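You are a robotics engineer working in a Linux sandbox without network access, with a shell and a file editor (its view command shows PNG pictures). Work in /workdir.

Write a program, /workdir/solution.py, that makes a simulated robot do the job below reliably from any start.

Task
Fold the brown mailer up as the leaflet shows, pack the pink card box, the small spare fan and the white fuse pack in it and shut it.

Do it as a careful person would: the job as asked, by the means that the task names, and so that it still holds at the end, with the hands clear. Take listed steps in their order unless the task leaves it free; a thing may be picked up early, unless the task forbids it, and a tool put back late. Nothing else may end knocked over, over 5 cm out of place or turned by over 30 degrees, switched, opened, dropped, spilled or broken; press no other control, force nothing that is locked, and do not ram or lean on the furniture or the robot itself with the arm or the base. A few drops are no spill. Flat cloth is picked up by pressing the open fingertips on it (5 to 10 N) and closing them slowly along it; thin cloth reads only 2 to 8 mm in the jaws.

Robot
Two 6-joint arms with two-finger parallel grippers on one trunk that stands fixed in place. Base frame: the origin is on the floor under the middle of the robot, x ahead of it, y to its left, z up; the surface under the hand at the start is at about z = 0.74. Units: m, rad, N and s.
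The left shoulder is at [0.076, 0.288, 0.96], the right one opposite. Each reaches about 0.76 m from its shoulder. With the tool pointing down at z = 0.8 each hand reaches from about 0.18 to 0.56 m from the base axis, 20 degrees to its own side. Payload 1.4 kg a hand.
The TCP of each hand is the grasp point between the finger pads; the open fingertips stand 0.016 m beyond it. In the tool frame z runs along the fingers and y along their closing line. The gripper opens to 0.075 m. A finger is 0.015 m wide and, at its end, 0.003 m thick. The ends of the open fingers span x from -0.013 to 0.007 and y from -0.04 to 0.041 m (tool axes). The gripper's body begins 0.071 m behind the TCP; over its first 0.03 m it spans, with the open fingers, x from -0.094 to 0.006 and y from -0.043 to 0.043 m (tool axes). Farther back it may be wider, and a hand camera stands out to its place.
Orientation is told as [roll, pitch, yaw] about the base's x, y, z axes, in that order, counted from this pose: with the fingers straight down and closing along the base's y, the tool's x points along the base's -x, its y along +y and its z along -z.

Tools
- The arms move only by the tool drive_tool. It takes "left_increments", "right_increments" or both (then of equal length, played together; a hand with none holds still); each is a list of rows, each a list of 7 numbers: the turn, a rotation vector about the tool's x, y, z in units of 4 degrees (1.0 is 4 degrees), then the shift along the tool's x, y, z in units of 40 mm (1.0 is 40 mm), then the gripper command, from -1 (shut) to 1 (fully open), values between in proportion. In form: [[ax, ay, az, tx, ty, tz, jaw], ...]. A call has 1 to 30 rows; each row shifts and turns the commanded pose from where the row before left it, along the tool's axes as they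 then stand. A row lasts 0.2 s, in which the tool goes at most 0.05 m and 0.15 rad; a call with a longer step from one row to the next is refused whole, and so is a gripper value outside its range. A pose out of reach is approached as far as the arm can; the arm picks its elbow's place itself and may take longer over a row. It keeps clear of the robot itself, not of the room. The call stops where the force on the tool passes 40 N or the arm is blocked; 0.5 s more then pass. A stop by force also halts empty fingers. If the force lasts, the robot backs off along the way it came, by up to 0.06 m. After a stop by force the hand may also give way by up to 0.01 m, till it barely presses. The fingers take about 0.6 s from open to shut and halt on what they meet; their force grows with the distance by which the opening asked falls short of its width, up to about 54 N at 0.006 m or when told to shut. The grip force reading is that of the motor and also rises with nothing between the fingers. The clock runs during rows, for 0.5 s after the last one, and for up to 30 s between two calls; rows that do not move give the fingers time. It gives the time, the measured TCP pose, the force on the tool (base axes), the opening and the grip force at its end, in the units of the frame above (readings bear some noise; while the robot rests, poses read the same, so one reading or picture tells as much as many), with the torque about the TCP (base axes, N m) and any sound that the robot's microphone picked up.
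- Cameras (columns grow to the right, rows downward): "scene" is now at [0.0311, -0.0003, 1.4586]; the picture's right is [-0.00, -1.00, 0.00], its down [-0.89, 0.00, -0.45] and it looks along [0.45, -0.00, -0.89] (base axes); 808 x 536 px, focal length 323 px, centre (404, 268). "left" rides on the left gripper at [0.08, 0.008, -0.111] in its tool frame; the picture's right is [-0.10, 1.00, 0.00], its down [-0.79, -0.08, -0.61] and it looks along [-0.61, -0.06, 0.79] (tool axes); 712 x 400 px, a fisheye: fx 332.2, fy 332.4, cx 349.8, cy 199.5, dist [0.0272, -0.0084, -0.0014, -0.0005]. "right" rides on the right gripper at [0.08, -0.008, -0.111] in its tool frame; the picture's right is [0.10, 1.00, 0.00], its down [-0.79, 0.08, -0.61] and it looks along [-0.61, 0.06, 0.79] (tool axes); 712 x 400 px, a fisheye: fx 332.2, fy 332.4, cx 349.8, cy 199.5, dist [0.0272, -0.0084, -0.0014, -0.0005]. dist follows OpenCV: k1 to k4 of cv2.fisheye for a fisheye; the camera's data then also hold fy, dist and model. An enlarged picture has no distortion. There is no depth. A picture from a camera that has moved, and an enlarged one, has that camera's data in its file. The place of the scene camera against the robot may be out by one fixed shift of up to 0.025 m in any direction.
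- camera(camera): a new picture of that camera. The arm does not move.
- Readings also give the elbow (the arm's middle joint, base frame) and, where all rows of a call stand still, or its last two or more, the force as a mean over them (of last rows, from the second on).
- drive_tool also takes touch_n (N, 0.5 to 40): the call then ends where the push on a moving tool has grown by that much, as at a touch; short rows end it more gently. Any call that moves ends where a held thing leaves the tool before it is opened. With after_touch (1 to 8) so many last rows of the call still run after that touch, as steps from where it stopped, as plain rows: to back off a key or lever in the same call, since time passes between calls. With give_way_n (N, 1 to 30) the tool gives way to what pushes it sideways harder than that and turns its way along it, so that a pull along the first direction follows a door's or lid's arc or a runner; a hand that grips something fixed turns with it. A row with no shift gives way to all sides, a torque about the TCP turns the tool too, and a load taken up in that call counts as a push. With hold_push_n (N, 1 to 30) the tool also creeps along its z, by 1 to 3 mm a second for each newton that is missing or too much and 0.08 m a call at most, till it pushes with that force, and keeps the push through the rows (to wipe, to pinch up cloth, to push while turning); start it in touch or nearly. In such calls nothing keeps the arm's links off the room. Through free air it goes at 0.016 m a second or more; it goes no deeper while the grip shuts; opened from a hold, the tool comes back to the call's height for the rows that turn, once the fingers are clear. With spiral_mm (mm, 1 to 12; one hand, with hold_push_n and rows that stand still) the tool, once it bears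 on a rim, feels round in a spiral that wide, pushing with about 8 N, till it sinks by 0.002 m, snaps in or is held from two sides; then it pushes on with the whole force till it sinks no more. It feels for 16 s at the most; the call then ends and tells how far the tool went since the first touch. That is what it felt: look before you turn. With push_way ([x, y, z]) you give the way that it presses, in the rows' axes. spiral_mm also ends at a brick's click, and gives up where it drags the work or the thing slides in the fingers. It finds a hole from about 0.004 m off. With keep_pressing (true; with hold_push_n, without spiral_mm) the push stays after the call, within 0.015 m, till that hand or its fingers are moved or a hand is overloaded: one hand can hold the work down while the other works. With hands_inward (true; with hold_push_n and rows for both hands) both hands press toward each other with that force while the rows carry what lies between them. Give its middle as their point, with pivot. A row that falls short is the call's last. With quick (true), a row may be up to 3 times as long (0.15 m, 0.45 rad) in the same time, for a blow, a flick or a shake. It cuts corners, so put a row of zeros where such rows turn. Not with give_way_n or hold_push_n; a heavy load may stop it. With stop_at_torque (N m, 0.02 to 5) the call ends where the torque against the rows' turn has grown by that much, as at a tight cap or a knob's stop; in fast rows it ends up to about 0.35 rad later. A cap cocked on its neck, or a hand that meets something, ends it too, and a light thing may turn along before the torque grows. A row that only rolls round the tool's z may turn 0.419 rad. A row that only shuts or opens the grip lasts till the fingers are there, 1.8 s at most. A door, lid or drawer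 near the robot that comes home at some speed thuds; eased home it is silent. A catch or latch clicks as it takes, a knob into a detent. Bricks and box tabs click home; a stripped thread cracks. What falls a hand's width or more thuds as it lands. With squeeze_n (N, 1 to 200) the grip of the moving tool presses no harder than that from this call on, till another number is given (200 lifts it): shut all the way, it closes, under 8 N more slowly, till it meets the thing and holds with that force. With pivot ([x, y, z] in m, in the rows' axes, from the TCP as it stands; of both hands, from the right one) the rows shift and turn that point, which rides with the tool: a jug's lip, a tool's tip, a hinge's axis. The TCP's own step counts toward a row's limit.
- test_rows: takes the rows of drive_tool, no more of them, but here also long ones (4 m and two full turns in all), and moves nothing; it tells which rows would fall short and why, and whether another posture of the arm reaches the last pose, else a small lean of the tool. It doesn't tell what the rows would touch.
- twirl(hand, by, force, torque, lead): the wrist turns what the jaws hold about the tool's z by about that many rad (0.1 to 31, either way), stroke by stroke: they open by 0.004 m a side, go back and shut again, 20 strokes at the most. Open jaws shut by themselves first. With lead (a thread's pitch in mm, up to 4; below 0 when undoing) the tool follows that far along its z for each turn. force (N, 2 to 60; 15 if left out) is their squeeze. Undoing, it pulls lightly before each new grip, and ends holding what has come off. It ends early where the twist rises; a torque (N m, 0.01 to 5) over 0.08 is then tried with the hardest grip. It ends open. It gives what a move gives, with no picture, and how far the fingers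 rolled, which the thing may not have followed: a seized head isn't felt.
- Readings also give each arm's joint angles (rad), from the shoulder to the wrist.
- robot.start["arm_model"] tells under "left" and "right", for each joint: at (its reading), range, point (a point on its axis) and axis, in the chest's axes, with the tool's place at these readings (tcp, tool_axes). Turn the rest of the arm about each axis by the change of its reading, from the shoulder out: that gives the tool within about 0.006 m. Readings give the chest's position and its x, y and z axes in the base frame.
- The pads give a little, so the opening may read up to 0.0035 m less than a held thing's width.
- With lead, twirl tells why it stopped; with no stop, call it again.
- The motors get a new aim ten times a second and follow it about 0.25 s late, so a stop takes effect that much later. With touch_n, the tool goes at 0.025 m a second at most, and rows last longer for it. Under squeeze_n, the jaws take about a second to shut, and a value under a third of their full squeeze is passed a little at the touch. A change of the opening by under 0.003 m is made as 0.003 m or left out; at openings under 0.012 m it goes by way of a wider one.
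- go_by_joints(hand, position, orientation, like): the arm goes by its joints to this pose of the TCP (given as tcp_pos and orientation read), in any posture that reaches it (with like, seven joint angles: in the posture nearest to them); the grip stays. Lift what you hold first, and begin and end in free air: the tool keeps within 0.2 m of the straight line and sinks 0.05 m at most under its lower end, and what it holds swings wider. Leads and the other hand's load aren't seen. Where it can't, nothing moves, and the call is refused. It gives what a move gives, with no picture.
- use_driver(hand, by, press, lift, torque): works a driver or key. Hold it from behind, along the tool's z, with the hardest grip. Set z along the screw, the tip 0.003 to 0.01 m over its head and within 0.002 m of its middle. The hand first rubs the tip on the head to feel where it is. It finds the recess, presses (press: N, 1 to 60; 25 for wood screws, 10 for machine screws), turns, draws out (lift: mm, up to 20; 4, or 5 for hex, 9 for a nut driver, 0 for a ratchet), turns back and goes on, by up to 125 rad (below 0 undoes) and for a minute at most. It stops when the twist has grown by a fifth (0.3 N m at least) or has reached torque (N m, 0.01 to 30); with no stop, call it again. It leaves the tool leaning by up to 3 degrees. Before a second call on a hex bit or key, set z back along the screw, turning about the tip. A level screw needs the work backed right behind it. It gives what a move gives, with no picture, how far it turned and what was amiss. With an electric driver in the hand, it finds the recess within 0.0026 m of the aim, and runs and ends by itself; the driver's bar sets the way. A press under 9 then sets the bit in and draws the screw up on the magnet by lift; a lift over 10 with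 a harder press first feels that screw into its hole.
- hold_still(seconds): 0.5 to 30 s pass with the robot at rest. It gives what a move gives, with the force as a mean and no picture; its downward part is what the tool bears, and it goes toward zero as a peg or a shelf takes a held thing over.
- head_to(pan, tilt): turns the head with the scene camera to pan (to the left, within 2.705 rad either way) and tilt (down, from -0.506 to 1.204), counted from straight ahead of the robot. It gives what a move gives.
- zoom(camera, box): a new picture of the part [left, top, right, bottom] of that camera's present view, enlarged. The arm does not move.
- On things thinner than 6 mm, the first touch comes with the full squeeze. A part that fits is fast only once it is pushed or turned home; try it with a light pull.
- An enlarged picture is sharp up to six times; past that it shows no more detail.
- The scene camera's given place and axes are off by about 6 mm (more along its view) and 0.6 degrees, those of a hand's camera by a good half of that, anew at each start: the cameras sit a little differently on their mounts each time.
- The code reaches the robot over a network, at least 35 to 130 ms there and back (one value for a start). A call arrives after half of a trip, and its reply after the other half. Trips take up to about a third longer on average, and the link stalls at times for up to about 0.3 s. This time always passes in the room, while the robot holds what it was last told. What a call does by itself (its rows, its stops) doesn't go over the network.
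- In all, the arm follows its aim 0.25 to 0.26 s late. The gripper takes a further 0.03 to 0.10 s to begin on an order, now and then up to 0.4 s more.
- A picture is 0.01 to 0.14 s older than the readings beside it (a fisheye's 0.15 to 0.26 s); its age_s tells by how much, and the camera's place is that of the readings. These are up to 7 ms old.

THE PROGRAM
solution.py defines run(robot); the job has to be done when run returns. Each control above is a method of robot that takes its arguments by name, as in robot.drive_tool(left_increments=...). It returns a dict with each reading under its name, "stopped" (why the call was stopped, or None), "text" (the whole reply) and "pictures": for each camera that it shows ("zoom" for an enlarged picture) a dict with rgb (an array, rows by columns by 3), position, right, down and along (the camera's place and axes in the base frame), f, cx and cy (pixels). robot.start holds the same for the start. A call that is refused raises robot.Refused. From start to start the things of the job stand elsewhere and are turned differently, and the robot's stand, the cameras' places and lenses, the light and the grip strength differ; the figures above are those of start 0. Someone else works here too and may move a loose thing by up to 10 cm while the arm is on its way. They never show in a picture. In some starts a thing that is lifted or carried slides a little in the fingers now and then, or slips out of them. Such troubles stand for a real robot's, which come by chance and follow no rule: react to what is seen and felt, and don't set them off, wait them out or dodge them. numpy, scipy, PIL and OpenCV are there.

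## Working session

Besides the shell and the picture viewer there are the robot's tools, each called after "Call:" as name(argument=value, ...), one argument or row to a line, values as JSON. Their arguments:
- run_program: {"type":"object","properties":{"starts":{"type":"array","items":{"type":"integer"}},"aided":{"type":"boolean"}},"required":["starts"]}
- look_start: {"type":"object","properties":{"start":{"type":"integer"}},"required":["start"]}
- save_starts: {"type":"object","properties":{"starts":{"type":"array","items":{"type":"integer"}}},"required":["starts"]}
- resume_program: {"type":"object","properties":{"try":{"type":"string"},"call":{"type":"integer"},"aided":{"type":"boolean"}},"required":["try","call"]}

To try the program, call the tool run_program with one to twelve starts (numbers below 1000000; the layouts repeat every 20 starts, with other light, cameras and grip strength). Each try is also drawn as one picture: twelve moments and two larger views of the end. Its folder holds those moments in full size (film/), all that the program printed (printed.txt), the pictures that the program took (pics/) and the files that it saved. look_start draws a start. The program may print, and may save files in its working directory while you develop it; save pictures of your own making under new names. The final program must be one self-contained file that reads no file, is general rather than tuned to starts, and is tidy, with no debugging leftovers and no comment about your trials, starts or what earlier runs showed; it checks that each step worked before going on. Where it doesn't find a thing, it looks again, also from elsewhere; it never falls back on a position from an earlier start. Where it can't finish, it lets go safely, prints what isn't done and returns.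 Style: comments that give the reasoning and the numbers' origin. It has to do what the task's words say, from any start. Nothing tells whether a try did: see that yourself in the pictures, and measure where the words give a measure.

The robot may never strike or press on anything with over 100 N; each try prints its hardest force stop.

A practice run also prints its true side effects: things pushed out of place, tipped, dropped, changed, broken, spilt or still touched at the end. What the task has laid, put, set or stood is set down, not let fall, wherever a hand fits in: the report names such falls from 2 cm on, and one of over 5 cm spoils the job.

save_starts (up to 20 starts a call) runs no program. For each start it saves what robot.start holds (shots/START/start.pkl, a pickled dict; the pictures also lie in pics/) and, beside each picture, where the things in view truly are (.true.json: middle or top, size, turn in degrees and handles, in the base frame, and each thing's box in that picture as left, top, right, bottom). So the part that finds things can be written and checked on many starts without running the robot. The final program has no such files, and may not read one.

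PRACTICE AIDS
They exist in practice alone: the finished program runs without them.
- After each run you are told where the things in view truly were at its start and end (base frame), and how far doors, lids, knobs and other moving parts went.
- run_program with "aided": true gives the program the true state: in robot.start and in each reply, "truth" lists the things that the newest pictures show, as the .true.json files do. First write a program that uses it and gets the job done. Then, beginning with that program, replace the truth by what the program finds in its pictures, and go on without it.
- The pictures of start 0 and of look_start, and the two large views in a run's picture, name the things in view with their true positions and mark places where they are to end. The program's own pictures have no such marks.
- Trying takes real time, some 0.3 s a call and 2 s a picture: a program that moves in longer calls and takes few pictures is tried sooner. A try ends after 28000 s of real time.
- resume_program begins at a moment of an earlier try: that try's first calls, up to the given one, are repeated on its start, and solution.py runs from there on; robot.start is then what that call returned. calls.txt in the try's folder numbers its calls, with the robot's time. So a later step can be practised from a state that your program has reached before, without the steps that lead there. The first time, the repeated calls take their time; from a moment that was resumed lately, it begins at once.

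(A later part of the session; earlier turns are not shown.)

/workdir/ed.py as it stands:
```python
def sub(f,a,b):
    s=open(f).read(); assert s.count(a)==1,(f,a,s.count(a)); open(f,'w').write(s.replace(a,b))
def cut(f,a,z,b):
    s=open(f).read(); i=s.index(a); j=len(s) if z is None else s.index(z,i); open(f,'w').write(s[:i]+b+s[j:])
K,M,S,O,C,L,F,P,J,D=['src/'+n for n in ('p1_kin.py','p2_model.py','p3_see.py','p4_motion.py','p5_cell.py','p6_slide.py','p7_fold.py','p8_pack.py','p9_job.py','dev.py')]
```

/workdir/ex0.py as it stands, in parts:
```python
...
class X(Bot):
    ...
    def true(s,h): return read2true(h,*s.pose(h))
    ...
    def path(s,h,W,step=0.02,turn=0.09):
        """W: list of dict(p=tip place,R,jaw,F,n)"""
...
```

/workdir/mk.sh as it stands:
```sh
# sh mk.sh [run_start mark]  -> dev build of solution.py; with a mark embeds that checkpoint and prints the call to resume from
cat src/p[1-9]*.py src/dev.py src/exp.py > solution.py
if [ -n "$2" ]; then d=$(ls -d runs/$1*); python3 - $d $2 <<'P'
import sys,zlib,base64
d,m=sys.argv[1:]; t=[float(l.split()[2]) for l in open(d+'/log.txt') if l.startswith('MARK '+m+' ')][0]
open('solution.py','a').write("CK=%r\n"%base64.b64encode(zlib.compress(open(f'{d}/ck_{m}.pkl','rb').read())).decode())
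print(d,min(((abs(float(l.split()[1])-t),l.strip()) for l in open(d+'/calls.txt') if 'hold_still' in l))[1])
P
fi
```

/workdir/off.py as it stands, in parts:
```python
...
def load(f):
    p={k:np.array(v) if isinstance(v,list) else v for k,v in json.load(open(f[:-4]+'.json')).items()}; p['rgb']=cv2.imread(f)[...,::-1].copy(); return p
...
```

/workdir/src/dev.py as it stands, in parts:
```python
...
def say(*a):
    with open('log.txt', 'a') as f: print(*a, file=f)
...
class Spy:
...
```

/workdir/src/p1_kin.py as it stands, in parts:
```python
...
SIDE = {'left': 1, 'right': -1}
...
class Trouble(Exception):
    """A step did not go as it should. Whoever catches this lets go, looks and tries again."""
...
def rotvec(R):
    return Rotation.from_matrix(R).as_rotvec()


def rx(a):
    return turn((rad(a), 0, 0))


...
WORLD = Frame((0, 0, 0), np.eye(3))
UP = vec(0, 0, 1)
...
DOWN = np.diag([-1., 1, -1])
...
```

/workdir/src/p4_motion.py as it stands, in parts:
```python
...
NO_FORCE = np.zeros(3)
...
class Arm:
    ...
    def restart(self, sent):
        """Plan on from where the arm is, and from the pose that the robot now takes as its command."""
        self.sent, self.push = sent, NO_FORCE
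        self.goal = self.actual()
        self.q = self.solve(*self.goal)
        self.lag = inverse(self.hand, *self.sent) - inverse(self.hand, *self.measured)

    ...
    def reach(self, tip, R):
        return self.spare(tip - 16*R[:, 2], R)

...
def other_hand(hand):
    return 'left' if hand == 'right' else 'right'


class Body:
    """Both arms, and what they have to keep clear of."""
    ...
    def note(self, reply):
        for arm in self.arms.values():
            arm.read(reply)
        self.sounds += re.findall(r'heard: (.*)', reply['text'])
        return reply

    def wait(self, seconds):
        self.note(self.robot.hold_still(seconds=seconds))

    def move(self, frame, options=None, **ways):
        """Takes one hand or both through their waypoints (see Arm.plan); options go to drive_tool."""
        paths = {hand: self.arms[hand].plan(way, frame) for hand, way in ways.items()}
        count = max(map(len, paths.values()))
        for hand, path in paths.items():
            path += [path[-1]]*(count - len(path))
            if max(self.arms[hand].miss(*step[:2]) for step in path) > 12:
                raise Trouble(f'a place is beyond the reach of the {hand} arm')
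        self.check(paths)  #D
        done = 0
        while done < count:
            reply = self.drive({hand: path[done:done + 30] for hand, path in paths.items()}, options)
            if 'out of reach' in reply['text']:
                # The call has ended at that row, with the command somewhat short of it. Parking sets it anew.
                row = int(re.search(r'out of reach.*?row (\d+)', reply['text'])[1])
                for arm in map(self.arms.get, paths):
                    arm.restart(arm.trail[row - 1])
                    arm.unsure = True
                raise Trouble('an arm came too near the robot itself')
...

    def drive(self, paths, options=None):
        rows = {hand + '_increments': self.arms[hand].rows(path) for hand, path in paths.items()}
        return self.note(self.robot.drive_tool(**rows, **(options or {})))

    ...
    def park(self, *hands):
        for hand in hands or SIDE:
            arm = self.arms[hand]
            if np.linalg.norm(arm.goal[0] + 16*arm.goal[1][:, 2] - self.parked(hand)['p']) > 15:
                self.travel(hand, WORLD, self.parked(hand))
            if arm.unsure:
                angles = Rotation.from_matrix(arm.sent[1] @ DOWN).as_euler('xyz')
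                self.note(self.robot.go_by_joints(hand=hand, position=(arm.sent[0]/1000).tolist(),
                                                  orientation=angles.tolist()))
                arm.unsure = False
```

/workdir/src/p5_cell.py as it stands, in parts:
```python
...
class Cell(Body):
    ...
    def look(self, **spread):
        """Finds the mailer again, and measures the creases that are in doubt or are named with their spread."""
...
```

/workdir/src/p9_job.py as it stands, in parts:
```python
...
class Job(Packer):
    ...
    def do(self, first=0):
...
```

Call:
resume_program(
  try="063_start12",
  call=317,
  aided=true,
)

```text
start 12: the program ran to its end; ended at 905 s after 19 calls; force stops 0; side effects: spares box front is still touched; picture: runs/068_start12/film.png
truly, at the start (base frame, m): brown mailer middle [0.495, -0.156, 0.741], turned 31.0 degrees; pink card box middle [0.505, -0.424, 0.748], turned 88.0 degrees; brown mailer inside top [0.493, -0.153, 0.743], turned 31.0 degrees; small spare fan middle [0.351, 0.165, 0.748], turned -77.0 degrees; white fuse pack middle [0.404, -0.495, 0.748], turned 62.0 degrees; brown mailer left lid wing middle [0.324, -0.068, 0.741], turned to 0.0 degrees (shut 90.0, open 0.0); brown mailer tuck flap middle [0.369, 0.051, 0.741], turned to -0.0 degrees (shut 90.0, open 0.0); brown mailer lid middle [0.41, -0.016, 0.741], turned to -0.0 degrees (shut 90.0, open 0.0); brown mailer left back ear middle [0.361, -0.142, 0.741], turned to 0.0 degrees (shut 90.0, open 0.0); brown mailer back wall middle [0.452, -0.085, 0.741], turned to -0.0 degrees (shut 90.0, open 0.0); brown mailer left inner wall middle [0.334, -0.254, 0.741], turned to -0.0 degrees (shut 90.0, open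 0.0); brown mailer left wall top middle [0.363, -0.237, 0.741], turned to -0.0 degrees (shut 90.0, open 0.0); brown mailer left front ear middle [0.445, -0.282, 0.741], turned to -0.0 degrees (shut 90.0, open 0.0); brown mailer right lid wing middle [0.495, 0.036, 0.741], turned to 0.0 degrees (shut 90.0, open 0.0); brown mailer left outer wall middle [0.392, -0.218, 0.741], turned to -0.0 degrees (shut 90.0, open 0.0); brown mailer right back ear middle [0.545, -0.031, 0.741], turned to 0.0 degrees (shut 90.0, open 0.0)
truly, at the end (base frame, m): brown mailer middle [0.459, 0.044, 0.742], turned -99.0 degrees; pink card box middle [0.505, -0.424, 0.748], turned 88.0 degrees; brown mailer inside top [0.463, 0.044, 0.743], turned -99.0 degrees; small spare fan middle [0.404, 0.354, 0.748], turned -90.0 degrees; white fuse pack middle [0.404, -0.495, 0.748], turned 62.0 degrees; brown mailer left front ear middle [0.425, 0.159, 0.771], turned to -0.2 degrees (shut 90.0, open 0.0); brown mailer front wall middle [0.407, 0.053, 0.773], turned to 87.7 degrees (shut 90.0, open 0.0); brown mailer left outer wall middle [0.479, 0.163, 0.742], turned to 0.8 degrees (shut 90.0, open 0.0); brown mailer left wall top middle [0.485, 0.197, 0.743], turned to 1.1 degrees (shut 90.0, open 0.0); brown mailer left back ear middle [0.535, 0.14, 0.772], turned to -17.6 degrees (shut 90.0, open 0.0); brown mailer back wall middle [0.511, 0.036, 0.773], turned to 88.4 degrees (shut 90.0, open 0.0); brown mailer left inner wall middle [0.49, 0.231, 0.744], turned to 1.2 degrees (shut 90.0, open 0.0); brown mailer left lid wing middle [0.545, 0.132, 0.852], turned to 0.1 degrees (shut 90.0, open 0.0); brown mailer right front ear middle [0.416, -0.035, 0.772], turned to 89.4 degrees (shut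 90.0, open 0.0); brown mailer lid middle [0.529, 0.033, 0.852], turned to -18.5 degrees (shut 90.0, open 0.0); brown mailer right inner wall middle [0.446, -0.036, 0.775], turned to 96.9 degrees (shut 90.0, open 0.0)
truly, parts that move: brown mailer left lid wing turns from 90 (shut) to 0 (open) degrees: 0 at the start, 0 to 0.2 on the way, 0.1 at the end; brown mailer tuck flap turns from 90 (shut) to 0 (open) degrees: -0 at the start, -0 to -0 on the way, 0 at the end; brown mailer lid turns from 90 (shut) to 0 (open) degrees: -0 at the start, -51.6 to 3.4 on the way, -18.5 at the end; brown mailer left back ear turns from 90 (shut) to 0 (open) degrees: 0 at the start, -43.7 to 0.2 on the way, -17.6 at the end; brown mailer back wall turns from 90 (shut) to 0 (open) degrees: -0 at the start, -0 to 146.9 on the way, 88.4 at the end; brown mailer left inner wall turns from 90 (shut) to 0 (open) degrees: -0 at the start, -0 to 1.3 on the way, 1.2 at the end; brown mailer left wall top turns from 90 (shut) to 0 (open) degrees: -0 at the start, -0 to 1.4 on the way, 1.1 at the end; brown mailer left front ear turns from 90 (shut) to 0 (open) degrees: -0 at the start, -7.4 to -0 on the way, -0.2 at the end
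```

```bash
cd /workdir && cut -c1-200 runs/068_start12*/log.txt; ls runs/050_start7; head -c 1500 runs/050_start7/printed.txt
```

```text
  drive 855.4 {'right': 30} None l [ 33. -19.  31.] F[ -1.   1. -12.] r [-5. -2.  3.] F[ 7. -2.  0.]
  drive 859.0 {'right': 15} None l [ 33. -20.  31.] F[ -2.   1. -13.] r [-2. -4.  4.] F[3. 1. 1.]
  drive 862.2 {'right': 13} None l [ 32. -20.  31.] F[ -2.  -0. -13.] r [ 0. -3. -5.] F[-6.  2.  0.]
862 nudged r[122,59,117] g0.0 F[-1,-6,0] x=459 y=44 z=5 yaw=-99 tilt=5 front=93 beL=-18 back=90 feR=91 lid=-19 beR=85 wingR=5 outerR=33
  drive 865.0 {'right': 10} None l [ 33. -20.  31.] F[ -1.  -0. -13.] r [3. 2. 5.] F[ 2.  0. -2.]
  drive 870.4 {'right': 24} None l [ 32. -20.  31.] F[ -2.  -0. -14.] r [-4. -1.  2.] F[ 3.  2. -2.]
870 side up z=1 tilt=0 front=88 back=87 beR=89 wingR=0 outerR=88 topR=5 innerR=4
  drive 875.1 {'right': 18} None l [ 32. -19.  31.] F[ -1.   0. -14.] r [-1. -2.  1.] F[-0. -0. -0.]
875 roll 90 outerR=90 topR=78 innerR=10
  drive 878.5 {'right': 14} None l [ 32. -19.  31.] F[ -1.   1. -12.] r [ 4. -2. 15.] F[ 5.  6. -5.]
878 roll 160 topR=99 innerR=58
  drive 880.0 {'right': 2} None l [ 32. -19.  31.] F[ -1.   0. -13.] r [ 8.  4. 19.] F[ 2.  4. -5.]
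  drive 882.6 {'right': 8} {'squeeze_n': 14} l [ 32. -19.  31.] F[ -1.   0. -13.] r [-1.  7.  1.] F[-2. -2. -0.]
883 squeeze 14 r[79,1,20] g23.9 F[2,-1,0] feR=89 topR=95 innerR=67
  drive 884.8 {'right': 8} {'squeeze_n': 20} l [ 32. -19.  31.] F[ -2.  -0. -13.] r [-1.  7.  1.] F[-2. -0. -1.]
885 squeeze 20 r[79,1,20] g22.3 F[0,-2,-1] topR=90 innerR=74
  drive 887.5 {'right': 8} {'squeeze_n': 28} l [ 32. -19.  31.] F[ -1.  -0. -14.] r [-3.  2.  1.] F[-3. -3.  0.]
888 squeeze 28 r[84,0,20] g8.7 F[4,-2,0] topR=70 innerR=110
  drive 889.1 {'right': 5} {'squeeze_n': 13} l [ 32. -19.  31.] F[ -1.   0. -12.] r [41. 26. 50.] F[ -0.  -0. -14.]
889 drag 12 r[86,-2,16] g9.2 F[0,0,-14] topR=78 innerR=102
   NOTE heard: click
  drive 890.2 {'right': 3} {'squeeze_n': 13} l [ 32. -19.  31.] F[ -1.   0. -13.] r [56. 34. 61.] F[  0.  -0. -19.]
890 drag 17 r[87,-3,14] g9.2 F[0,0,-19] topR=82 innerR=98
  drive 894.0 {'right': 15} None l [ 32. -19.  31.] F[ -0.  -0. -13.] r [ -3.  -2. -10.] F[-0. -0.  2.]
  drive 900.7 {'right': 30} None l [ 32. -19.  31.] F[ -1.  -1. -15.] r [ 5. -3.  1.] F[-4.  0. -1.]
  drive 903.3 {'right': 10} None l [ 32. -19.  31.] F[ -1.   0. -14.] r [ 3. -5. -1.] F[-2. -0. -0.]
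   seen #2 wrong0 n195 x=460(+0.3~0.1) y=44(+0.0~0.1) yaw=-100(-0.9~0.1) outerR=88(-1.6~0.2) topR=82(-0.4~9.8) innerR=99(+2.1~10.0) back=88(-0.2~0.5) lid=-18(+0.3~1.1)
MARK rolled 904.9
calls.txt
film
film.png
printed.txt
solution.py
start 360.2 None [1.9, 0.5, 11.4] [0.4543, -0.1146, 0.7784] [-3.9, 4.1, 1.3]
still 361.7 None [1.8, 0.8, 12.0] [0.4543, -0.1146, 0.7784] [-2.5, 2.2, 1.4]
zero 362.9 None [2.1, 0.0, 12.7] [0.4542, -0.1146, 0.7784] [-1.9, 3.2, 0.2]
```

```bash
cd /workdir && grep -n -A16 "left the tool" runs/047_start7/solution.py | cut -c1-240 | head -60; tail -22 runs/050_start7/solution.py | cut -c1-260 | grep -v '^CK'; cat runs/050_start7/printed.txt; grep -n -B3 -A8 'stopped in' runs/047_start7/log.txt | cut -c1-200
```

```text
134:            if 'left the tool' not in why: raise Trouble('stopped: '+why)
135-            i += int(re.search(r'row (\d+)', why)[1])-1
136-            at = {h: paths[h][max(i-1, 0)] if h in paths else (*a.goal, a.gap, a.push, 0) for h, a in self.arms.items()}
137-            self.note(self.robot.drive_tool(**{h+'_increments': self.arms[h].rows([(p, R, gap, F*k, f) for k in np.linspace(0, 1, 7)]) for h, (p, R, gap, F, f) in at.items()}))
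138-    def wait(self, seconds): self.note(self.robot.hold_still(seconds=seconds))
139-# mailer model, mm, origin on the table under the middle of the base
140-CARD = 2.8
141-def _panels():
142-    a = np.radians(np.linspace(0, 90, 5))
143-    notch = [(11*np.cos(t), -115+11*np.sin(t)) for t in a]
144-    corner = [(53+20*np.cos(t), 250.5+20*np.sin(t)) for t in a]
145-    def both(half): return half+[(-u, v) for u, v in half[::-1] if abs(u) > 1e-6]
146-    ear = [(85, 54.8), (129.7, 55.2), (133.2, 59), (133.2, 97), (109.5, 111.3), (85, 113)]
147-    P = {'base': (None, 0, (0, 0), both([(88.2, -51.5), (88.2, 51.5)])),
148-         'front': ('base', 51.5, (0, -1), both([(86, -51.5), (86, -115)]+notch)),
149-         'back': ('base', 51.5, (0, 1), both([(86, 51.5), (86, 114.4)])),
150-         'lid': ('back', 114.4, (0, 1), both([(78, 114.4), (78, 214.1)])),
def run(robot):
    def show(t,r): print(t,r['time'],r['stopped'],r['right_force'],r['right_tcp_pos'],r['left_force'])
    show('start',robot.start); show('still',robot.hold_still(seconds=1))
    show('zero',robot.drive_tool(right_increments=[[0,0,0,0,0,0,-1]]*3))
start 360.2 None [1.9, 0.5, 11.4] [0.4543, -0.1146, 0.7784] [-3.9, 4.1, 1.3]
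still 361.7 None [1.8, 0.8, 12.0] [0.4543, -0.1146, 0.7784] [-2.5, 2.2, 1.4]
zero 362.9 None [2.1, 0.0, 12.7] [0.4542, -0.1146, 0.7784] [-1.9, 3.2, 0.2]
24-roll 90 l[-45,-2,70] g58 F[3,1,0] M=(448,-31,0,-80.0,0) fearR=89 topR=81 bearR=89 innerL=10 topL=77
25-roll 130 l[-44,-1,45] g46 F[4,2,-3] fearR=90 bearR=90 innerL=21 topL=100
26-roll 160 l[-58,1,19] g28 F[3,4,-2] front=89 innerL=60 topL=99 bearL=90
27:   NOTE stopped in row 2 (left hand): the held thing left the tool; the commanded pose is now the measured one
28-ready 1.1 l[-75,1,15] g26 F[4,3,-1] M=(449,-31,1,-80.0,0) innerL=74 fearL=89 topL=90 outerL=89 bearL=89
29-pinched 11.6 l[-79,2,17] g17 F[-1,-1,0] topR=82 innerL=95 topL=76
30-pinched 20.1 l[-84,2,17] g9 F[-3,0,0] innerL=111 fearL=90 topL=70 outerL=90 bearL=90
31-press 14 19.7 l[-84,-1,13] g9 F[-3,-1,-17] M=(449,-31,0,-80.0,0) innerL=110
32-press 18 20.0 l[-85,-2,12] g9 F[-1,0,-19] innerL=109 topL=71
33-   NOTE heard: click
34-press 22 20.3 l[-87,-4,9] g9 F[-2,1,-23] innerL=100 topL=80
35-opened 0.0 l[-84,3,15] g26 F[0,1,0] M=(449,-31,1,-80.0,0) innerL=99 fearL=89 bearL=89
```

```bash
cd /workdir && sed -n 122,137p runs/047_start7/solution.py | cut -c1-260; for r in 048 049 051; do echo $r; grep -n -B6 -A4 "left the tool' not in" runs/${r}_start7/solution.py | cut -c1-200;  done; cut -c1-160 runs/048_start7/log.txt | head -30
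```

```text
        n = max(map(len, paths.values()))
        for h, path in paths.items():
            path += [path[-1]]*(n-len(path))
            m = [margin(inverse(h, *e[:2])) for e in path]
            if min(m) < 0.03: raise Trouble(f'out of reach for the {h} arm {np.argmin(m)}/{n} {inverse(h,*path[np.argmin(m)][:2])}')
        DEBUG(self, paths)
        i = 0
        while i < n:
            self.note(self.robot.drive_tool(**{h+'_increments': self.arms[h].rows(p[i:i+30]) for h, p in paths.items()}, **options))
            why = self.reply['stopped']
            if not why: i += 30; continue
            for a in self.arms.values(): a.sent = a.measured
            if 'left the tool' not in why: raise Trouble('stopped: '+why)
            i += int(re.search(r'row (\d+)', why)[1])-1
            at = {h: paths[h][max(i-1, 0)] if h in paths else (*a.goal, a.gap, a.push, 0) for h, a in self.arms.items()}
            self.note(self.robot.drive_tool(**{h+'_increments': self.arms[h].rows([(p, R, gap, F*k, f) for k in np.linspace(0, 1, 7)]) for h, (p, R, gap, F, f) in at.items()}))
048
128-        i = 0
129-        while i < n:
130-            self.note(self.robot.drive_tool(**{h+'_increments': self.arms[h].rows(p[i:i+30]) for h, p in paths.items()}, **options))
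131-            why = self.reply['stopped']
132-            if not why: i += 30; continue
133-            for a in self.arms.values(): a.sent = a.measured
134:            if 'left the tool' not in why: raise Trouble('stopped: '+why)
135-            i += int(re.search(r'row (\d+)', why)[1])-1
136-            at = {h: paths[h][max(i-1, 0)] if h in paths else (*a.goal, a.gap, a.push, 0) for h, a in self.arms.items()}
137-            self.note(self.robot.drive_tool(**{h+'_increments': self.arms[h].rows([(p, R, gap, F*k, f) for k in np.linspace(0, 1, 7)]) for h, (p, R, gap, F, f) in at.items()}))
138-    def wait(self, seconds): self.note(self.robot.hold_still(seconds=seconds))
049
128-        i = 0
129-        while i < n:
130-            self.note(self.robot.drive_tool(**{h+'_increments': self.arms[h].rows(p[i:i+30]) for h, p in paths.items()}, **options))
131-            why = self.reply['stopped']
132-            if not why: i += 30; continue
133-            for a in self.arms.values(): a.sent = a.measured
134:            if 'left the tool' not in why: raise Trouble('stopped: '+why)
135-            i += int(re.search(r'row (\d+)', why)[1])-1
136-            at = {h: paths[h][max(i-1, 0)] if h in paths else (*a.goal, a.gap, a.push, 0) for h, a in self.arms.items()}
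137-            self.note(self.robot.drive_tool(**{h+'_increments': self.arms[h].rows([(p, R, gap, F*k, f) for k in np.linspace(0, 1, 7)]) for h, (p, R, gap, F, f) in at.items()}))
138-    def wait(self, seconds): self.note(self.robot.hold_still(seconds=seconds))
051
128-        i = 0
129-        while i < n:
130-            self.note(self.robot.drive_tool(**{h+'_increments': self.arms[h].rows(p[i:i+30]) for h, p in paths.items()}, **options))
131-            why = self.reply['stopped']
132-            if not why: i += 30; continue
133-            for h in paths: self.arms[h].sent = self.arms[h].measured
134:            if 'left the tool' not in why: raise Trouble('stopped: '+why)
135-            i += int(re.search(r'row (\d+)', why)[1])-1
136-            at = {h: p[max(i-1, 0)] for h, p in paths.items()}
137-            self.note(self.robot.drive_tool(**{h+'_increments': self.arms[h].rows([(p, R, gap, F*k, f) for k in np.linspace(0, 1, 7)]) for h, (p, R, gap, F, f) in at.items()}))
138-    def wait(self, seconds): self.note(self.robot.hold_still(seconds=seconds))
held M=(444,-36,0,-82.0,0) fearR=90 innerR=99 topR=81 outerR=90 front=91 bearR=90 innerL=100 fearL=90 back=89 topL=79 outerL=90 bearL=89 wingL=-1 lid=-22
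[368.05 -47.29 740.  ]
wing 40 l[-111,41,121] g0 F[-1,-2,3] bearL=90
wing 100 l[-73,28,128] g0 F[1,-1,3] 
wing 158 l[-44,50,117] g0 F[3,0,-1] 
held 
wing 
wing done lid=-20
held M=(438,9,2,-109.0,1) innerL=99 topL=80
[436.95  13.43 740.  ]
wing 40 r[131,19,86] g0 F[0,-4,4] M=(438,9,1,-109.0,0) bearR=89
wing 100 r[96,4,89] g0 F[0,0,3] front=90
wing 158 r[65,27,76] g0 F[-3,2,0] 
held 
wing 
wing done M=(431,-14,0,-137.0,0) front=91
MARK wings 490.1
tuck pinched r[72,83,131] g2 F[-2,1,-1] M=(431,-10,6,-140.0,5) wingR=1
tuck 30 r[70,49,137] g2 F[6,-1,-2] M=(434,-18,1,-132.0,0) bearR=90 back=90 lid=10
   NOTE heard: click
tuck 95 r[67,36,119] g2 F[0,1,-3] M=(476,-49,19,-124.0,16) fearR=89 innerR=87 topR=93 bearR=89 topL=91 wingR=-3 lid=59
tuck M=(462,-46,0,-130.0,0) fearR=90 wingR=-1 lid=32
creased 
MARK creased 511.6
astride r[44,-6,113] g75 F[-1,3,-2] M=(386,2,36,-130.0,45) topR=92 bearR=90 back=91 lid=24 tuck=-8
lid (0, 116) r[48,26,96] g37 F[2,-4,1] M=(387,13,47,-140.0,66) lid=25
lid (30, 116) r[47,-8,91] g37 F[4,-4,-1] M=(371,38,43,-138.0,58) back=90 lid=31 tuck=-5
lid (50, 116) r[39,-22,84] g37 F[0,-3,-6] M=(373,35,48,-134.0,70) topL=92 lid=57 tuck=9
lid (65, 116) r[32,-35,86] g37 F[-4,-1,-14] M=(365,43,45,-133.0,63) topR=93 bearR=89 back=86 topL=93 wingR=-2 lid=60 tuck=27
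MARK tucked 530.0
```

```bash
cd /workdir && cat > src/exp.py <<'E'
def run(robot):
    b = Body(Spy(robot))
    def show(t, r=None): say(t, r and r['stopped'], *[f"{h[0]} {np.round(a.measured[0]-a.sent[0])} F{np.round(a.force)}" for h, a in b.arms.items()])
    b.move(WORLD, left=[dict(p=(300, 400, 900), R=DOWN, gap=0), dict(p=(300, 400, 770))], right=[dict(p=(300, -400, 900), R=DOWN, gap=0), dict(p=(300, -400, 770))])
    for idle in SIDE:
        h = other_hand(idle)
        for opt in (dict(touch_n=5), {}):
            b.move(WORLD, **{idle: [dict(p=(300, 400*SIDE[idle], 742), step=5), dict(F=-12*UP)]}); show('pressing '+idle)
            for _ in range(3):
                r = b.note(b.robot.drive_tool(**{h+'_increments': [[0, 0, 0, 0, 0, 0.15, -1]]*30}, **opt))
                if r['stopped']: break
            show(f'stop {opt}', r); b.wait(1); show('after')
            b.arms[h].restart(b.arms[h].measured)
            if b.arms[idle].force[2] > -5: b.arms[idle].restart(b.arms[idle].measured); say('   idle was reset')
            b.move(WORLD, left=[dict(F=NO_FORCE), dict(p=(300, 400, 770), R=DOWN)], right=[dict(F=NO_FORCE), dict(p=(300, -400, 770), R=DOWN)]); show('up')
E
sh mk.sh; python3 - <<'E'
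import json
for t in json.load(open('/workdir/shots/0/pics/000_scene.true.json')) if False else []: print(t)
E
ls shots/0
```

```text
pics
start.pkl
```

View /workdir/start0/pics/000_scene.png

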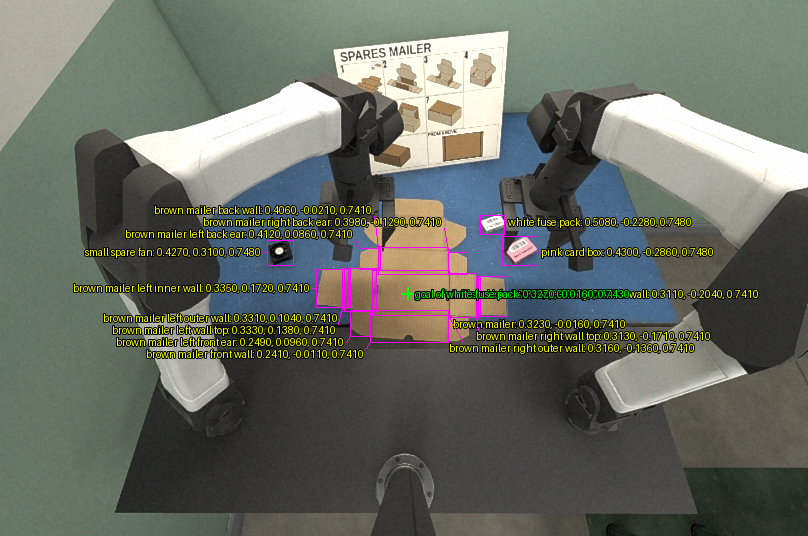

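```bash
cd /workdir && sed -i 's/(300, 400/(330, 380/g; s/(300, -400/(330, -380/g' src/exp.py && sh mk.sh
```

```text
(no output)
```

Call:
run_program(
  starts=[0],
  aided=true,
)

```text
start 0: the program crashed; ended at 0 s after 0 calls; force stops 0; side effects: none; picture: runs/069_start0/film.png
truly, at the start (base frame, m): brown mailer middle [0.323, -0.016, 0.741], turned -94.0 degrees; pink card box middle [0.43, -0.286, 0.748], turned 121.0 degrees; brown mailer inside top [0.327, -0.016, 0.743], turned -94.0 degrees; small spare fan middle [0.427, 0.31, 0.748], turned -158.0 degrees; white fuse pack middle [0.508, -0.228, 0.748], turned 112.0 degrees; brown mailer right inner wall middle [0.311, -0.204, 0.741], turned to -0.0 degrees (shut 90.0, open 0.0); brown mailer left outer wall middle [0.331, 0.104, 0.741], turned to -0.0 degrees (shut 90.0, open 0.0); brown mailer right wall top middle [0.313, -0.171, 0.741], turned to -0.0 degrees (shut 90.0, open 0.0); brown mailer left wall top middle [0.333, 0.138, 0.741], turned to -0.0 degrees (shut 90.0, open 0.0); brown mailer left front ear middle [0.249, 0.096, 0.741], turned to -0.0 degrees (shut 90.0, open 0.0); brown mailer left back ear middle [0.412, 0.086, 0.741], turned to 0.0 degrees (shut 90.0, open 0.0); brown mailer right outer wall middle [0.316, -0.136, 0.741], turned to -0.0 degrees (shut 90.0, open 0.0); brown mailer left inner wall middle [0.335, 0.172, 0.741], turned to -0.0 degrees (shut 90.0, open 0.0); brown mailer right back ear middle [0.398, -0.129, 0.741], turned to 0.0 degrees (shut 90.0, open 0.0); brown mailer front wall middle [0.241, -0.011, 0.741], turned to -0.0 degrees (shut 90.0, open 0.0); brown mailer back wall middle [0.406, -0.021, 0.741], turned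 to -0.0 degrees (shut 90.0, open 0.0)
truly, at the end (base frame, m): brown mailer middle [0.323, -0.016, 0.741], turned -94.0 degrees; pink card box middle [0.43, -0.286, 0.748], turned 121.0 degrees; brown mailer inside top [0.327, -0.016, 0.743], turned -94.0 degrees; small spare fan middle [0.427, 0.31, 0.748], turned -158.0 degrees; white fuse pack middle [0.508, -0.228, 0.748], turned 112.0 degrees; brown mailer right inner wall middle [0.311, -0.204, 0.741], turned to -0.0 degrees (shut 90.0, open 0.0); brown mailer left outer wall middle [0.331, 0.104, 0.741], turned to -0.0 degrees (shut 90.0, open 0.0); brown mailer right wall top middle [0.313, -0.171, 0.741], turned to -0.0 degrees (shut 90.0, open 0.0); brown mailer left wall top middle [0.333, 0.138, 0.741], turned to -0.0 degrees (shut 90.0, open 0.0); brown mailer left front ear middle [0.249, 0.096, 0.741], turned to -0.0 degrees (shut 90.0, open 0.0); brown mailer left back ear middle [0.412, 0.086, 0.741], turned to 0.0 degrees (shut 90.0, open 0.0); brown mailer right outer wall middle [0.316, -0.136, 0.741], turned to -0.0 degrees (shut 90.0, open 0.0); brown mailer left inner wall middle [0.335, 0.172, 0.741], turned to -0.0 degrees (shut 90.0, open 0.0); brown mailer right back ear middle [0.398, -0.129, 0.741], turned to 0.0 degrees (shut 90.0, open 0.0); brown mailer front wall middle [0.241, -0.011, 0.741], turned to -0.0 degrees (shut 90.0, open 0.0); brown mailer back wall middle [0.406, -0.021, 0.741], turned to -0.0 degrees (shut 90.0, open 0.0)
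truly, parts that move: brown mailer right inner wall turns from 90 (shut) to 0 (open) degrees: -0 at the start, -0 to -0 on the way, -0 at the end; brown mailer left outer wall turns from 90 (shut) to 0 (open) degrees: -0 at the start, -0 to -0 on the way, -0 at the end; brown mailer right wall top turns from 90 (shut) to 0 (open) degrees: -0 at the start, -0 to -0 on the way, -0 at the end; brown mailer left wall top turns from 90 (shut) to 0 (open) degrees: -0 at the start, -0 to -0 on the way, -0 at the end; brown mailer left front ear turns from 90 (shut) to 0 (open) degrees: -0 at the start, -0 to -0 on the way, -0 at the end; brown mailer left back ear turns from 90 (shut) to 0 (open) degrees: 0 at the start, 0 to 0 on the way, 0 at the end; brown mailer right outer wall turns from 90 (shut) to 0 (open) degrees: -0 at the start, -0 to -0 on the way, -0 at the end; brown mailer left inner wall turns from 90 (shut) to 0 (open) degrees: -0 at the start, -0 to -0 on the way, -0 at the end
Traceback (most recent call last):
  File "solution.py", line 2048, in run
    b.move(WORLD, left=[dict(p=(330, 380, 900), R=DOWN, gap=0), dict(p=(330, 380, 770))], right=[dict(p=(330, -380, 900), R=DOWN, gap=0), dict(p=(330, -380, 770))])
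    ~~~~~~^^^^^^^^^^^^^^^^^^^^^^^^^^^^^^^^^^^^^^^^^^^^^^^^^^^^^^^^^^^^^^^^^^^^^^^^^^^^^^^^^^^^^^^^^^^^^^^^^^^^^^^^^^^^^^^^^^^^^^^^^^^^^^^^^^^^^^^^^^^^^^^^^^^^^^^^^^
  File "solution.py", line 790, in move
    self.check(paths)  #D
    ~~~~~~~~~~^^^^^^^
  File "solution.py", line 2018, in _check
    g.append((clearance(S['left'], (), S['right']), min(clearance(a, [STAND]) for a in S.values()), min(clearance(a, s.table.solids()[2:]) for a in S.values())))
                                                                                                    ~~~^^^^^^^^^^^^^^^^^^^^^^^^^^^^^^^^^^^^^^^^^^^^^^^^^^^^^^^^
  File "solution.py", line 2018, in <genexpr>
    g.append((clearance(S['left'], (), S['right']), min(clearance(a, [STAND]) for a in S.values()), min(clearance(a, s.table.solids()[2:]) for a in S.values())))
                                                                                                                     ^^^^^^^^^^^^^^
AttributeError: 'NoneType' object has no attribute 'solids'
```

```bash
cd /workdir && sed -i 's/    b = Body(Spy(robot))/    b = Body(Spy(robot)); b.check = lambda p: 0/' src/exp.py && sh mk.sh
```

```text
(no output)
```

Call:
run_program(
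  starts=[0],
  aided=true,
)

```text
start 0: the program ran to its end; ended at 40 s after 17 calls; force stops 2, the hardest at 43 N; side effects: none; picture: runs/070_start0/film.png
truly, at the start (base frame, m): brown mailer middle [0.323, -0.016, 0.741], turned -94.0 degrees; pink card box middle [0.43, -0.286, 0.748], turned 121.0 degrees; brown mailer inside top [0.327, -0.016, 0.743], turned -94.0 degrees; small spare fan middle [0.427, 0.31, 0.748], turned -158.0 degrees; white fuse pack middle [0.508, -0.228, 0.748], turned 112.0 degrees; brown mailer right inner wall middle [0.311, -0.204, 0.741], turned to -0.0 degrees (shut 90.0, open 0.0); brown mailer left outer wall middle [0.331, 0.104, 0.741], turned to -0.0 degrees (shut 90.0, open 0.0); brown mailer right wall top middle [0.313, -0.171, 0.741], turned to -0.0 degrees (shut 90.0, open 0.0); brown mailer left wall top middle [0.333, 0.138, 0.741], turned to -0.0 degrees (shut 90.0, open 0.0); brown mailer left front ear middle [0.249, 0.096, 0.741], turned to -0.0 degrees (shut 90.0, open 0.0); brown mailer left back ear middle [0.412, 0.086, 0.741], turned to 0.0 degrees (shut 90.0, open 0.0); brown mailer right outer wall middle [0.316, -0.136, 0.741], turned to -0.0 degrees (shut 90.0, open 0.0); brown mailer left inner wall middle [0.335, 0.172, 0.741], turned to -0.0 degrees (shut 90.0, open 0.0); brown mailer right back ear middle [0.398, -0.129, 0.741], turned to 0.0 degrees (shut 90.0, open 0.0); brown mailer front wall middle [0.241, -0.011, 0.741], turned to -0.0 degrees (shut 90.0, open 0.0); brown mailer back wall middle [0.406, -0.021, 0.741], turned to -0.0 degrees (shut 90.0, open 0.0)
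truly, at the end (base frame, m): brown mailer middle [0.323, -0.016, 0.741], turned -94.0 degrees; pink card box middle [0.43, -0.286, 0.748], turned 121.0 degrees; brown mailer inside top [0.327, -0.016, 0.743], turned -94.0 degrees; small spare fan middle [0.427, 0.31, 0.748], turned -158.0 degrees; white fuse pack middle [0.508, -0.228, 0.748], turned 112.0 degrees; brown mailer right inner wall middle [0.311, -0.204, 0.741], turned to -0.0 degrees (shut 90.0, open 0.0); brown mailer left inner wall middle [0.335, 0.172, 0.741], turned to -0.0 degrees (shut 90.0, open 0.0); brown mailer right wall top middle [0.313, -0.171, 0.741], turned to -0.0 degrees (shut 90.0, open 0.0); brown mailer left wall top middle [0.333, 0.138, 0.741], turned to -0.0 degrees (shut 90.0, open 0.0); brown mailer right outer wall middle [0.316, -0.136, 0.741], turned to -0.0 degrees (shut 90.0, open 0.0); brown mailer right back ear middle [0.398, -0.129, 0.741], turned to 0.0 degrees (shut 90.0, open 0.0); brown mailer left outer wall middle [0.331, 0.104, 0.741], turned to -0.0 degrees (shut 90.0, open 0.0); brown mailer right front ear middle [0.235, -0.118, 0.741], turned to -0.0 degrees (shut 90.0, open 0.0); brown mailer left front ear middle [0.249, 0.096, 0.741], turned to -0.0 degrees (shut 90.0, open 0.0); brown mailer right lid wing middle [0.481, -0.127, 0.741], turned to 0.0 degrees (shut 90.0, open 0.0); brown mailer left back ear middle [0.412, 0.086, 0.741], turned to 0.0 degrees (shut 90.0, open 0.0)
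truly, parts that move: brown mailer right inner wall turns from 90 (shut) to 0 (open) degrees: -0 at the start, -0 to -0 on the way, -0 at the end; brown mailer left outer wall turns from 90 (shut) to 0 (open) degrees: -0 at the start, -0 to -0 on the way, -0 at the end; brown mailer right wall top turns from 90 (shut) to 0 (open) degrees: -0 at the start, -0 to -0 on the way, -0 at the end; brown mailer left wall top turns from 90 (shut) to 0 (open) degrees: -0 at the start, -0 to -0 on the way, -0 at the end; brown mailer left front ear turns from 90 (shut) to 0 (open) degrees: -0 at the start, -0 to -0 on the way, -0 at the end; brown mailer left back ear turns from 90 (shut) to 0 (open) degrees: 0 at the start, 0 to 0 on the way, 0 at the end; brown mailer right outer wall turns from 90 (shut) to 0 (open) degrees: -0 at the start, -0 to -0 on the way, -0 at the end; brown mailer left inner wall turns from 90 (shut) to 0 (open) degrees: -0 at the start, -0 to -0 on the way, -0 at the end
```

```bash
cd /workdir && cut -c1-260 runs/070_start0/log.txt | grep -v NOTE
```

```text
pressing left None l [ 5.  6. 15.] F[ -1.  -0. -13.] r [ 1. -0.  4.] F[-1. -0. -1.]
stop {'touch_n': 5} stopped in row 7 (right hand): the force on the tool changed by as much as was asked; the commanded pose now lies on the row's line, as far along as the tool got l [ 4.  7. 16.] F[-0. -0. -1.] r [  0.   1. -26.] F[ 1. -1. -1.]
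after None l [ 4.  7. 16.] F[-0. -0. -0.] r [ -0.   0. -26.] F[ 1. -0. -0.]
   idle was reset
up None l [-2.  3. -7.] F[-3. -1.  2.] r [-5. -2. -6.] F[-1.  1.  3.]
pressing left None l [ 8.  4. 14.] F[ -0.  -2. -11.] r [-4. -2. -6.] F[-0.  1.  2.]
stop {} stopped in row 17 (right hand): the force on the tool passed its limit at 43 N (the readings are from after the stop); the commanded pose is now the measured one l [ 7.  5. 16.] F[-0. -0.  0.] r [ -9.  -0. -38.] F[ 0. -0. -4.]
after None l [ 7.  5. 16.] F[-0. -0.  0.] r [ -9.  -0. -38.] F[ 1. -0. -3.]
   idle was reset
up None l [-2. -3. -5.] F[-1.  0.  2.] r [ 9. -2. -8.] F[ 0. -1.  0.]
pressing right None l [-2. -3. -5.] F[-1. -1.  1.] r [18. -7. 16.] F[ -0.  -1. -15.]
stop {'touch_n': 5} stopped in row 9 (left hand): the force on the tool changed by as much as was asked; the commanded pose now lies on the row's line, as far along as the tool got l [  6.  -2. -38.] F[-0.  0.  0.] r [16. -7. 17.] F[ 0.  1. -0.]
after None l [  6.  -2. -38.] F[ 0.  0. -0.] r [16. -7. 17.] F[-1. -0. -1.]
   idle was reset
up None l [-3. -2. -7.] F[0. 1. 2.] r [-4.  1. -6.] F[ 2. -0.  2.]
pressing right None l [-2. -2. -7.] F[-1. -0.  1.] r [ 8. -5. 16.] F[ -0.   1. -14.]
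stop {} stopped in row 18 (left hand): the force on the tool passed its limit at 41 N (the readings are from after the stop); the commanded pose is now the measured one l [  1.  -0. -38.] F[-0.  0. -3.] r [ 6. -5. 17.] F[-0. -0. -0.]
after None l [  5.   1. -39.] F[ 0.  0. -4.] r [ 6. -5. 17.] F[-0. -0. -0.]
   idle was reset
up None l [ 2.  0. -8.] F[-4. -0.  2.] r [-2.  2. -7.] F[ 0. -0.  2.]
```

```bash
cd /workdir && cat > e_.py <<'E'
from ed import *
cut(O,"        done = 0\n        while done < count:", "    def drive(self", '''        standing = {hand: [(*arm.goal, arm.gap, arm.push, 0)]*count for hand, arm in self.arms.items()}
        done = 0
        while done < count:
            reply = self.drive({hand: path[done:done + 30] for hand, path in paths.items()}, options)
            if 'out of reach' in reply['text']:
                # The call has ended at that row, with the command somewhat short of it. Parking sets it anew.
                row = int(re.search(r'out of reach.*?row (\\d+)', reply['text'])[1])
                for arm in map(self.arms.get, paths):
                    arm.restart(arm.trail[row - 1])
                    arm.unsure = True
                raise Trouble('an arm came too near the robot itself')
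            if not reply['stopped']:
                done += 30
                continue
            for arm in self.arms.values():
                arm.restart(arm.measured)  # this is what a stop makes of both arms' commands
            if 'left the tool' not in reply['stopped'] or self.carried:
                raise Trouble(reply['stopped'].split(';')[0])
            # Card that bends in the jaws can pass for lost. The forces are built up again and the move goes on;
            # a true loss shows at the next look.
            done += int(re.search(r'row (\\d+)', reply['stopped'])[1]) - 1
            steps = {hand: path[max(done - 1, 0)] for hand, path in {**standing, **paths}.items()}
            self.drive({hand: [(p, R, gap, force*k, finger) for k in np.linspace(0, 1, 7)]
                        for hand, (p, R, gap, force, finger) in steps.items()})

''')
sub(O,"            if arm.unsure:\n", "            # In free air an arm comes to rest within 12 mm of its command, so more means that it is not as thought.\n            if arm.unsure or np.linalg.norm(arm.measured[0] - arm.sent[0]) > 20:\n                say('   RESYNC', hand, arm.measured[0] - arm.sent[0])  #D\n")
E
python3 e_.py
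cat > src/exp.py <<'E'
STOP = True; LAST = 10
def run(robot):
    job = Job(Spy(robot)); job.resume()
    a = job.arms['right']; a.sent = (a.sent[0] + (15, 10, -15), a.sent[1] @ rx(4)); job.park('right'); job.move(WORLD, right=[dict(by=(10, 0, 10))]); job.move(WORLD, right=[dict(by=(-10, 0, -10))]); say(a.measured[0] - a.sent[0], 100*rotvec(a.measured[1]@a.sent[1].T))
    job.do(6)
E
sh mk.sh 068_start12 rolled
```

```text
runs/068_start12 336 904.9 s hold_still
```

Call:
resume_program(
  try="068_start12",
  call=336,
  aided=true,
)

```text
start 12: the program ran to its end; ended at 1095 s after 61 calls; force stops 0; side effects: spares box right side is still touched; spares box right inner is still touched; picture: runs/071_start12/film.png
truly, at the start (base frame, m): brown mailer middle [0.495, -0.156, 0.741], turned 31.0 degrees; pink card box middle [0.505, -0.424, 0.748], turned 88.0 degrees; brown mailer inside top [0.493, -0.153, 0.743], turned 31.0 degrees; small spare fan middle [0.351, 0.165, 0.748], turned -77.0 degrees; white fuse pack middle [0.404, -0.495, 0.748], turned 62.0 degrees; brown mailer left lid wing middle [0.324, -0.068, 0.741], turned to 0.0 degrees (shut 90.0, open 0.0); brown mailer tuck flap middle [0.369, 0.051, 0.741], turned to -0.0 degrees (shut 90.0, open 0.0); brown mailer lid middle [0.41, -0.016, 0.741], turned to -0.0 degrees (shut 90.0, open 0.0); brown mailer left back ear middle [0.361, -0.142, 0.741], turned to 0.0 degrees (shut 90.0, open 0.0); brown mailer back wall middle [0.452, -0.085, 0.741], turned to -0.0 degrees (shut 90.0, open 0.0); brown mailer left inner wall middle [0.334, -0.254, 0.741], turned to -0.0 degrees (shut 90.0, open 0.0); brown mailer left wall top middle [0.363, -0.237, 0.741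], turned to -0.0 degrees (shut 90.0, open 0.0); brown mailer left front ear middle [0.445, -0.282, 0.741], turned to -0.0 degrees (shut 90.0, open 0.0); brown mailer right lid wing middle [0.495, 0.036, 0.741], turned to 0.0 degrees (shut 90.0, open 0.0); brown mailer left outer wall middle [0.392, -0.218, 0.741], turned to -0.0 degrees (shut 90.0, open 0.0); brown mailer right back ear middle [0.545, -0.031, 0.741], turned to 0.0 degrees (shut 90.0, open 0.0)
truly, at the end (base frame, m): brown mailer middle [0.452, -0.061, 0.742], turned -81.0 degrees; pink card box middle [0.505, -0.424, 0.748], turned 88.0 degrees; brown mailer inside top [0.456, -0.06, 0.743], turned -81.0 degrees; small spare fan middle [0.404, 0.354, 0.748], turned -90.0 degrees; brown mailer right inner wall middle [0.466, -0.142, 0.775], turned to 96.4 degrees (shut 90.0, open 0.0); brown mailer right outer wall middle [0.467, -0.148, 0.773], turned to 89.8 degrees (shut 90.0, open 0.0); brown mailer right wall top middle [0.466, -0.145, 0.805], turned to 84.0 degrees (shut 90.0, open 0.0); brown mailer right front ear middle [0.437, -0.15, 0.772], turned to 89.5 degrees (shut 90.0, open 0.0); brown mailer right back ear middle [0.495, -0.14, 0.772], turned to 89.5 degrees (shut 90.0, open 0.0); brown mailer front wall middle [0.401, -0.069, 0.773], turned to 88.9 degrees (shut 90.0, open 0.0); brown mailer right lid wing middle [0.539, -0.148, 0.851], turned to 0.3 degrees (shut 90.0, open 0.0); brown mailer back wall middle [0.504, -0.052, 0.774], turned to 88.9 degrees (shut 90.0, open 0.0); brown mailer lid middle [0.523, -0.049, 0.851], turned to -21.0 degrees (shut 90.0, open 0.0); brown mailer left front ear middle [0.409, 0.019, 0.773], turned to 88.7 degrees (shut 90.0, open 0.0);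 brown mailer left back ear middle [0.467, 0.03, 0.773], turned to 85.4 degrees (shut 90.0, open 0.0); brown mailer left inner wall middle [0.437, 0.034, 0.805], turned to 62.4 degrees (shut 90.0, open 0.0)
truly, parts that move: brown mailer left lid wing turns from 90 (shut) to 0 (open) degrees: 0 at the start, -1.3 to 0.1 on the way, -1.3 at the end; brown mailer tuck flap turns from 90 (shut) to 0 (open) degrees: -0 at the start, -0 to -0 on the way, -0 at the end; brown mailer lid turns from 90 (shut) to 0 (open) degrees: -0 at the start, -21 to -0 on the way, -21 at the end; brown mailer left back ear turns from 90 (shut) to 0 (open) degrees: 0 at the start, -17.7 to 142.3 on the way, 85.4 at the end; brown mailer back wall turns from 90 (shut) to 0 (open) degrees: -0 at the start, -0 to 90.5 on the way, 88.9 at the end; brown mailer left inner wall turns from 90 (shut) to 0 (open) degrees: -0 at the start, -0 to 110.2 on the way, 62.4 at the end; brown mailer left wall top turns from 90 (shut) to 0 (open) degrees: -0 at the start, -0 to 99.4 on the way, 54.1 at the end; brown mailer left front ear turns from 90 (shut) to 0 (open) degrees: -0 at the start, -0.2 to 154.4 on the way, 88.7 at the end
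```

```bash
cd /workdir && cut -c1-220 runs/071_start12/log.txt | grep -v -e '   search' -e '   fit'
```

```text
   RESYNC right [-12.1 -14.6  13.7]
[-0.9 -0.8  0.5] [ 0.2  1.4 -0.2]
== 6 fold the left side
   seen #2 wrong0 n196 x=460(+1.2~0.1) y=44(+0.0~0.1) yaw=-100(-1.0~0.1)
   seen #3 wrong8 n79 x=460(+1.3~0.2) y=45(+0.6~0.2) yaw=-100(-1.0~0.1)
921 pinched wall r[87,1,30] g8.7 F[-2,2,-2] x=459 y=44 yaw=-99 front=88 beL=-18 back=88 feR=90 lid=-18 innerR=97 beR=90 outerR=90 topR=83
937 carried r[85,0,30] g8.5 F[0,1,-2] y=-59 yaw=-81
   held [458.6 -60.6 -80.9]
   seen #4 wrong53 n197 x=459(+0.2~0.1) y=-60(-0.9~0.1) yaw=-81(-0.2~0.1) back=89(+0.7~0.6) lid=-19(-0.6~1.3)
958 back_earL top l[61,31,20] g0.0 F[-3,3,-2] beL=142
   seen #5 wrong45 n214 x=458(+0.2~0.1) y=-61(-1.0~0.1) yaw=-81(-0.5~0.1) beL=88(+5.7~8.8) back=89(-0.1~0.5) lid=-17(+1.5~1.1)
995 front_earL top l[56,-36,26] g0.0 F[-3,3,0] feL=154 beL=83
   seen #6 wrong0 n218 x=458(-0.0~0.1) y=-61(-1.4~0.1) yaw=-81(-0.4~0.1) feL=88(-2.3~10.0) back=88(-0.5~0.5) lid=-19(+1.8~1.0)
MARK earsL 1013.2
   seen #7 wrong0 n191 x=454(+0.9~0.1) y=-62(-1.7~0.1) yaw=-81(-0.3~0.1) outerL=37(-28.3~0.2) back=86(-2.6~0.6) lid=-16(+4.8~1.2)
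1045 flap x=453 feL=90 outerL=65 lid=-21
MARK flapL 1046.4
1061 side up z=2 outerL=87 topL=4 beL=89 innerL=3
1065 roll 90 outerL=90 topL=79 innerL=10
1069 roll 160 z=0 topL=99 innerL=58
   NOTE stopped in row 2 (left hand): the held thing left the tool; the commanded pose is now the measured one
1076 squeeze 14 l[82,-2,14] g13.8 F[-1,0,0] y=-61 z=2 topL=71 innerL=103
1078 squeeze 20 l[84,-2,14] g9.0 F[3,-1,3] innerL=110
1079 drag 12 l[85,-4,9] g8.7 F[3,-2,-12] z=0
1080 drag 17 l[86,-6,8] g8.7 F[-3,3,-17] 
1082 drag 21 l[87,-6,7] g8.7 F[0,0,-20] innerL=108
   seen #8 wrong60 n189 x=453(+0.7~0.1) y=-63(-1.7~0.2) yaw=-81(-0.0~0.1) outerL=50(-0.9~0.2) topL=46(-7.8~6.3) innerL=70(+8.0~6.7) back=88(-0.7~0.5) lid=-19(+1.7~1.2)
1095 TROUBLE the side wall did not click into its slot l[-491,-164,212] g25.8 F[-2,-2,0] r[83,-2,27] g8.7 F[-1,1,-16] outerL=51 topL=54 beL=85 innerL=62
['do:1972', '<lambda>:1945', 'fold_side:1674']
```

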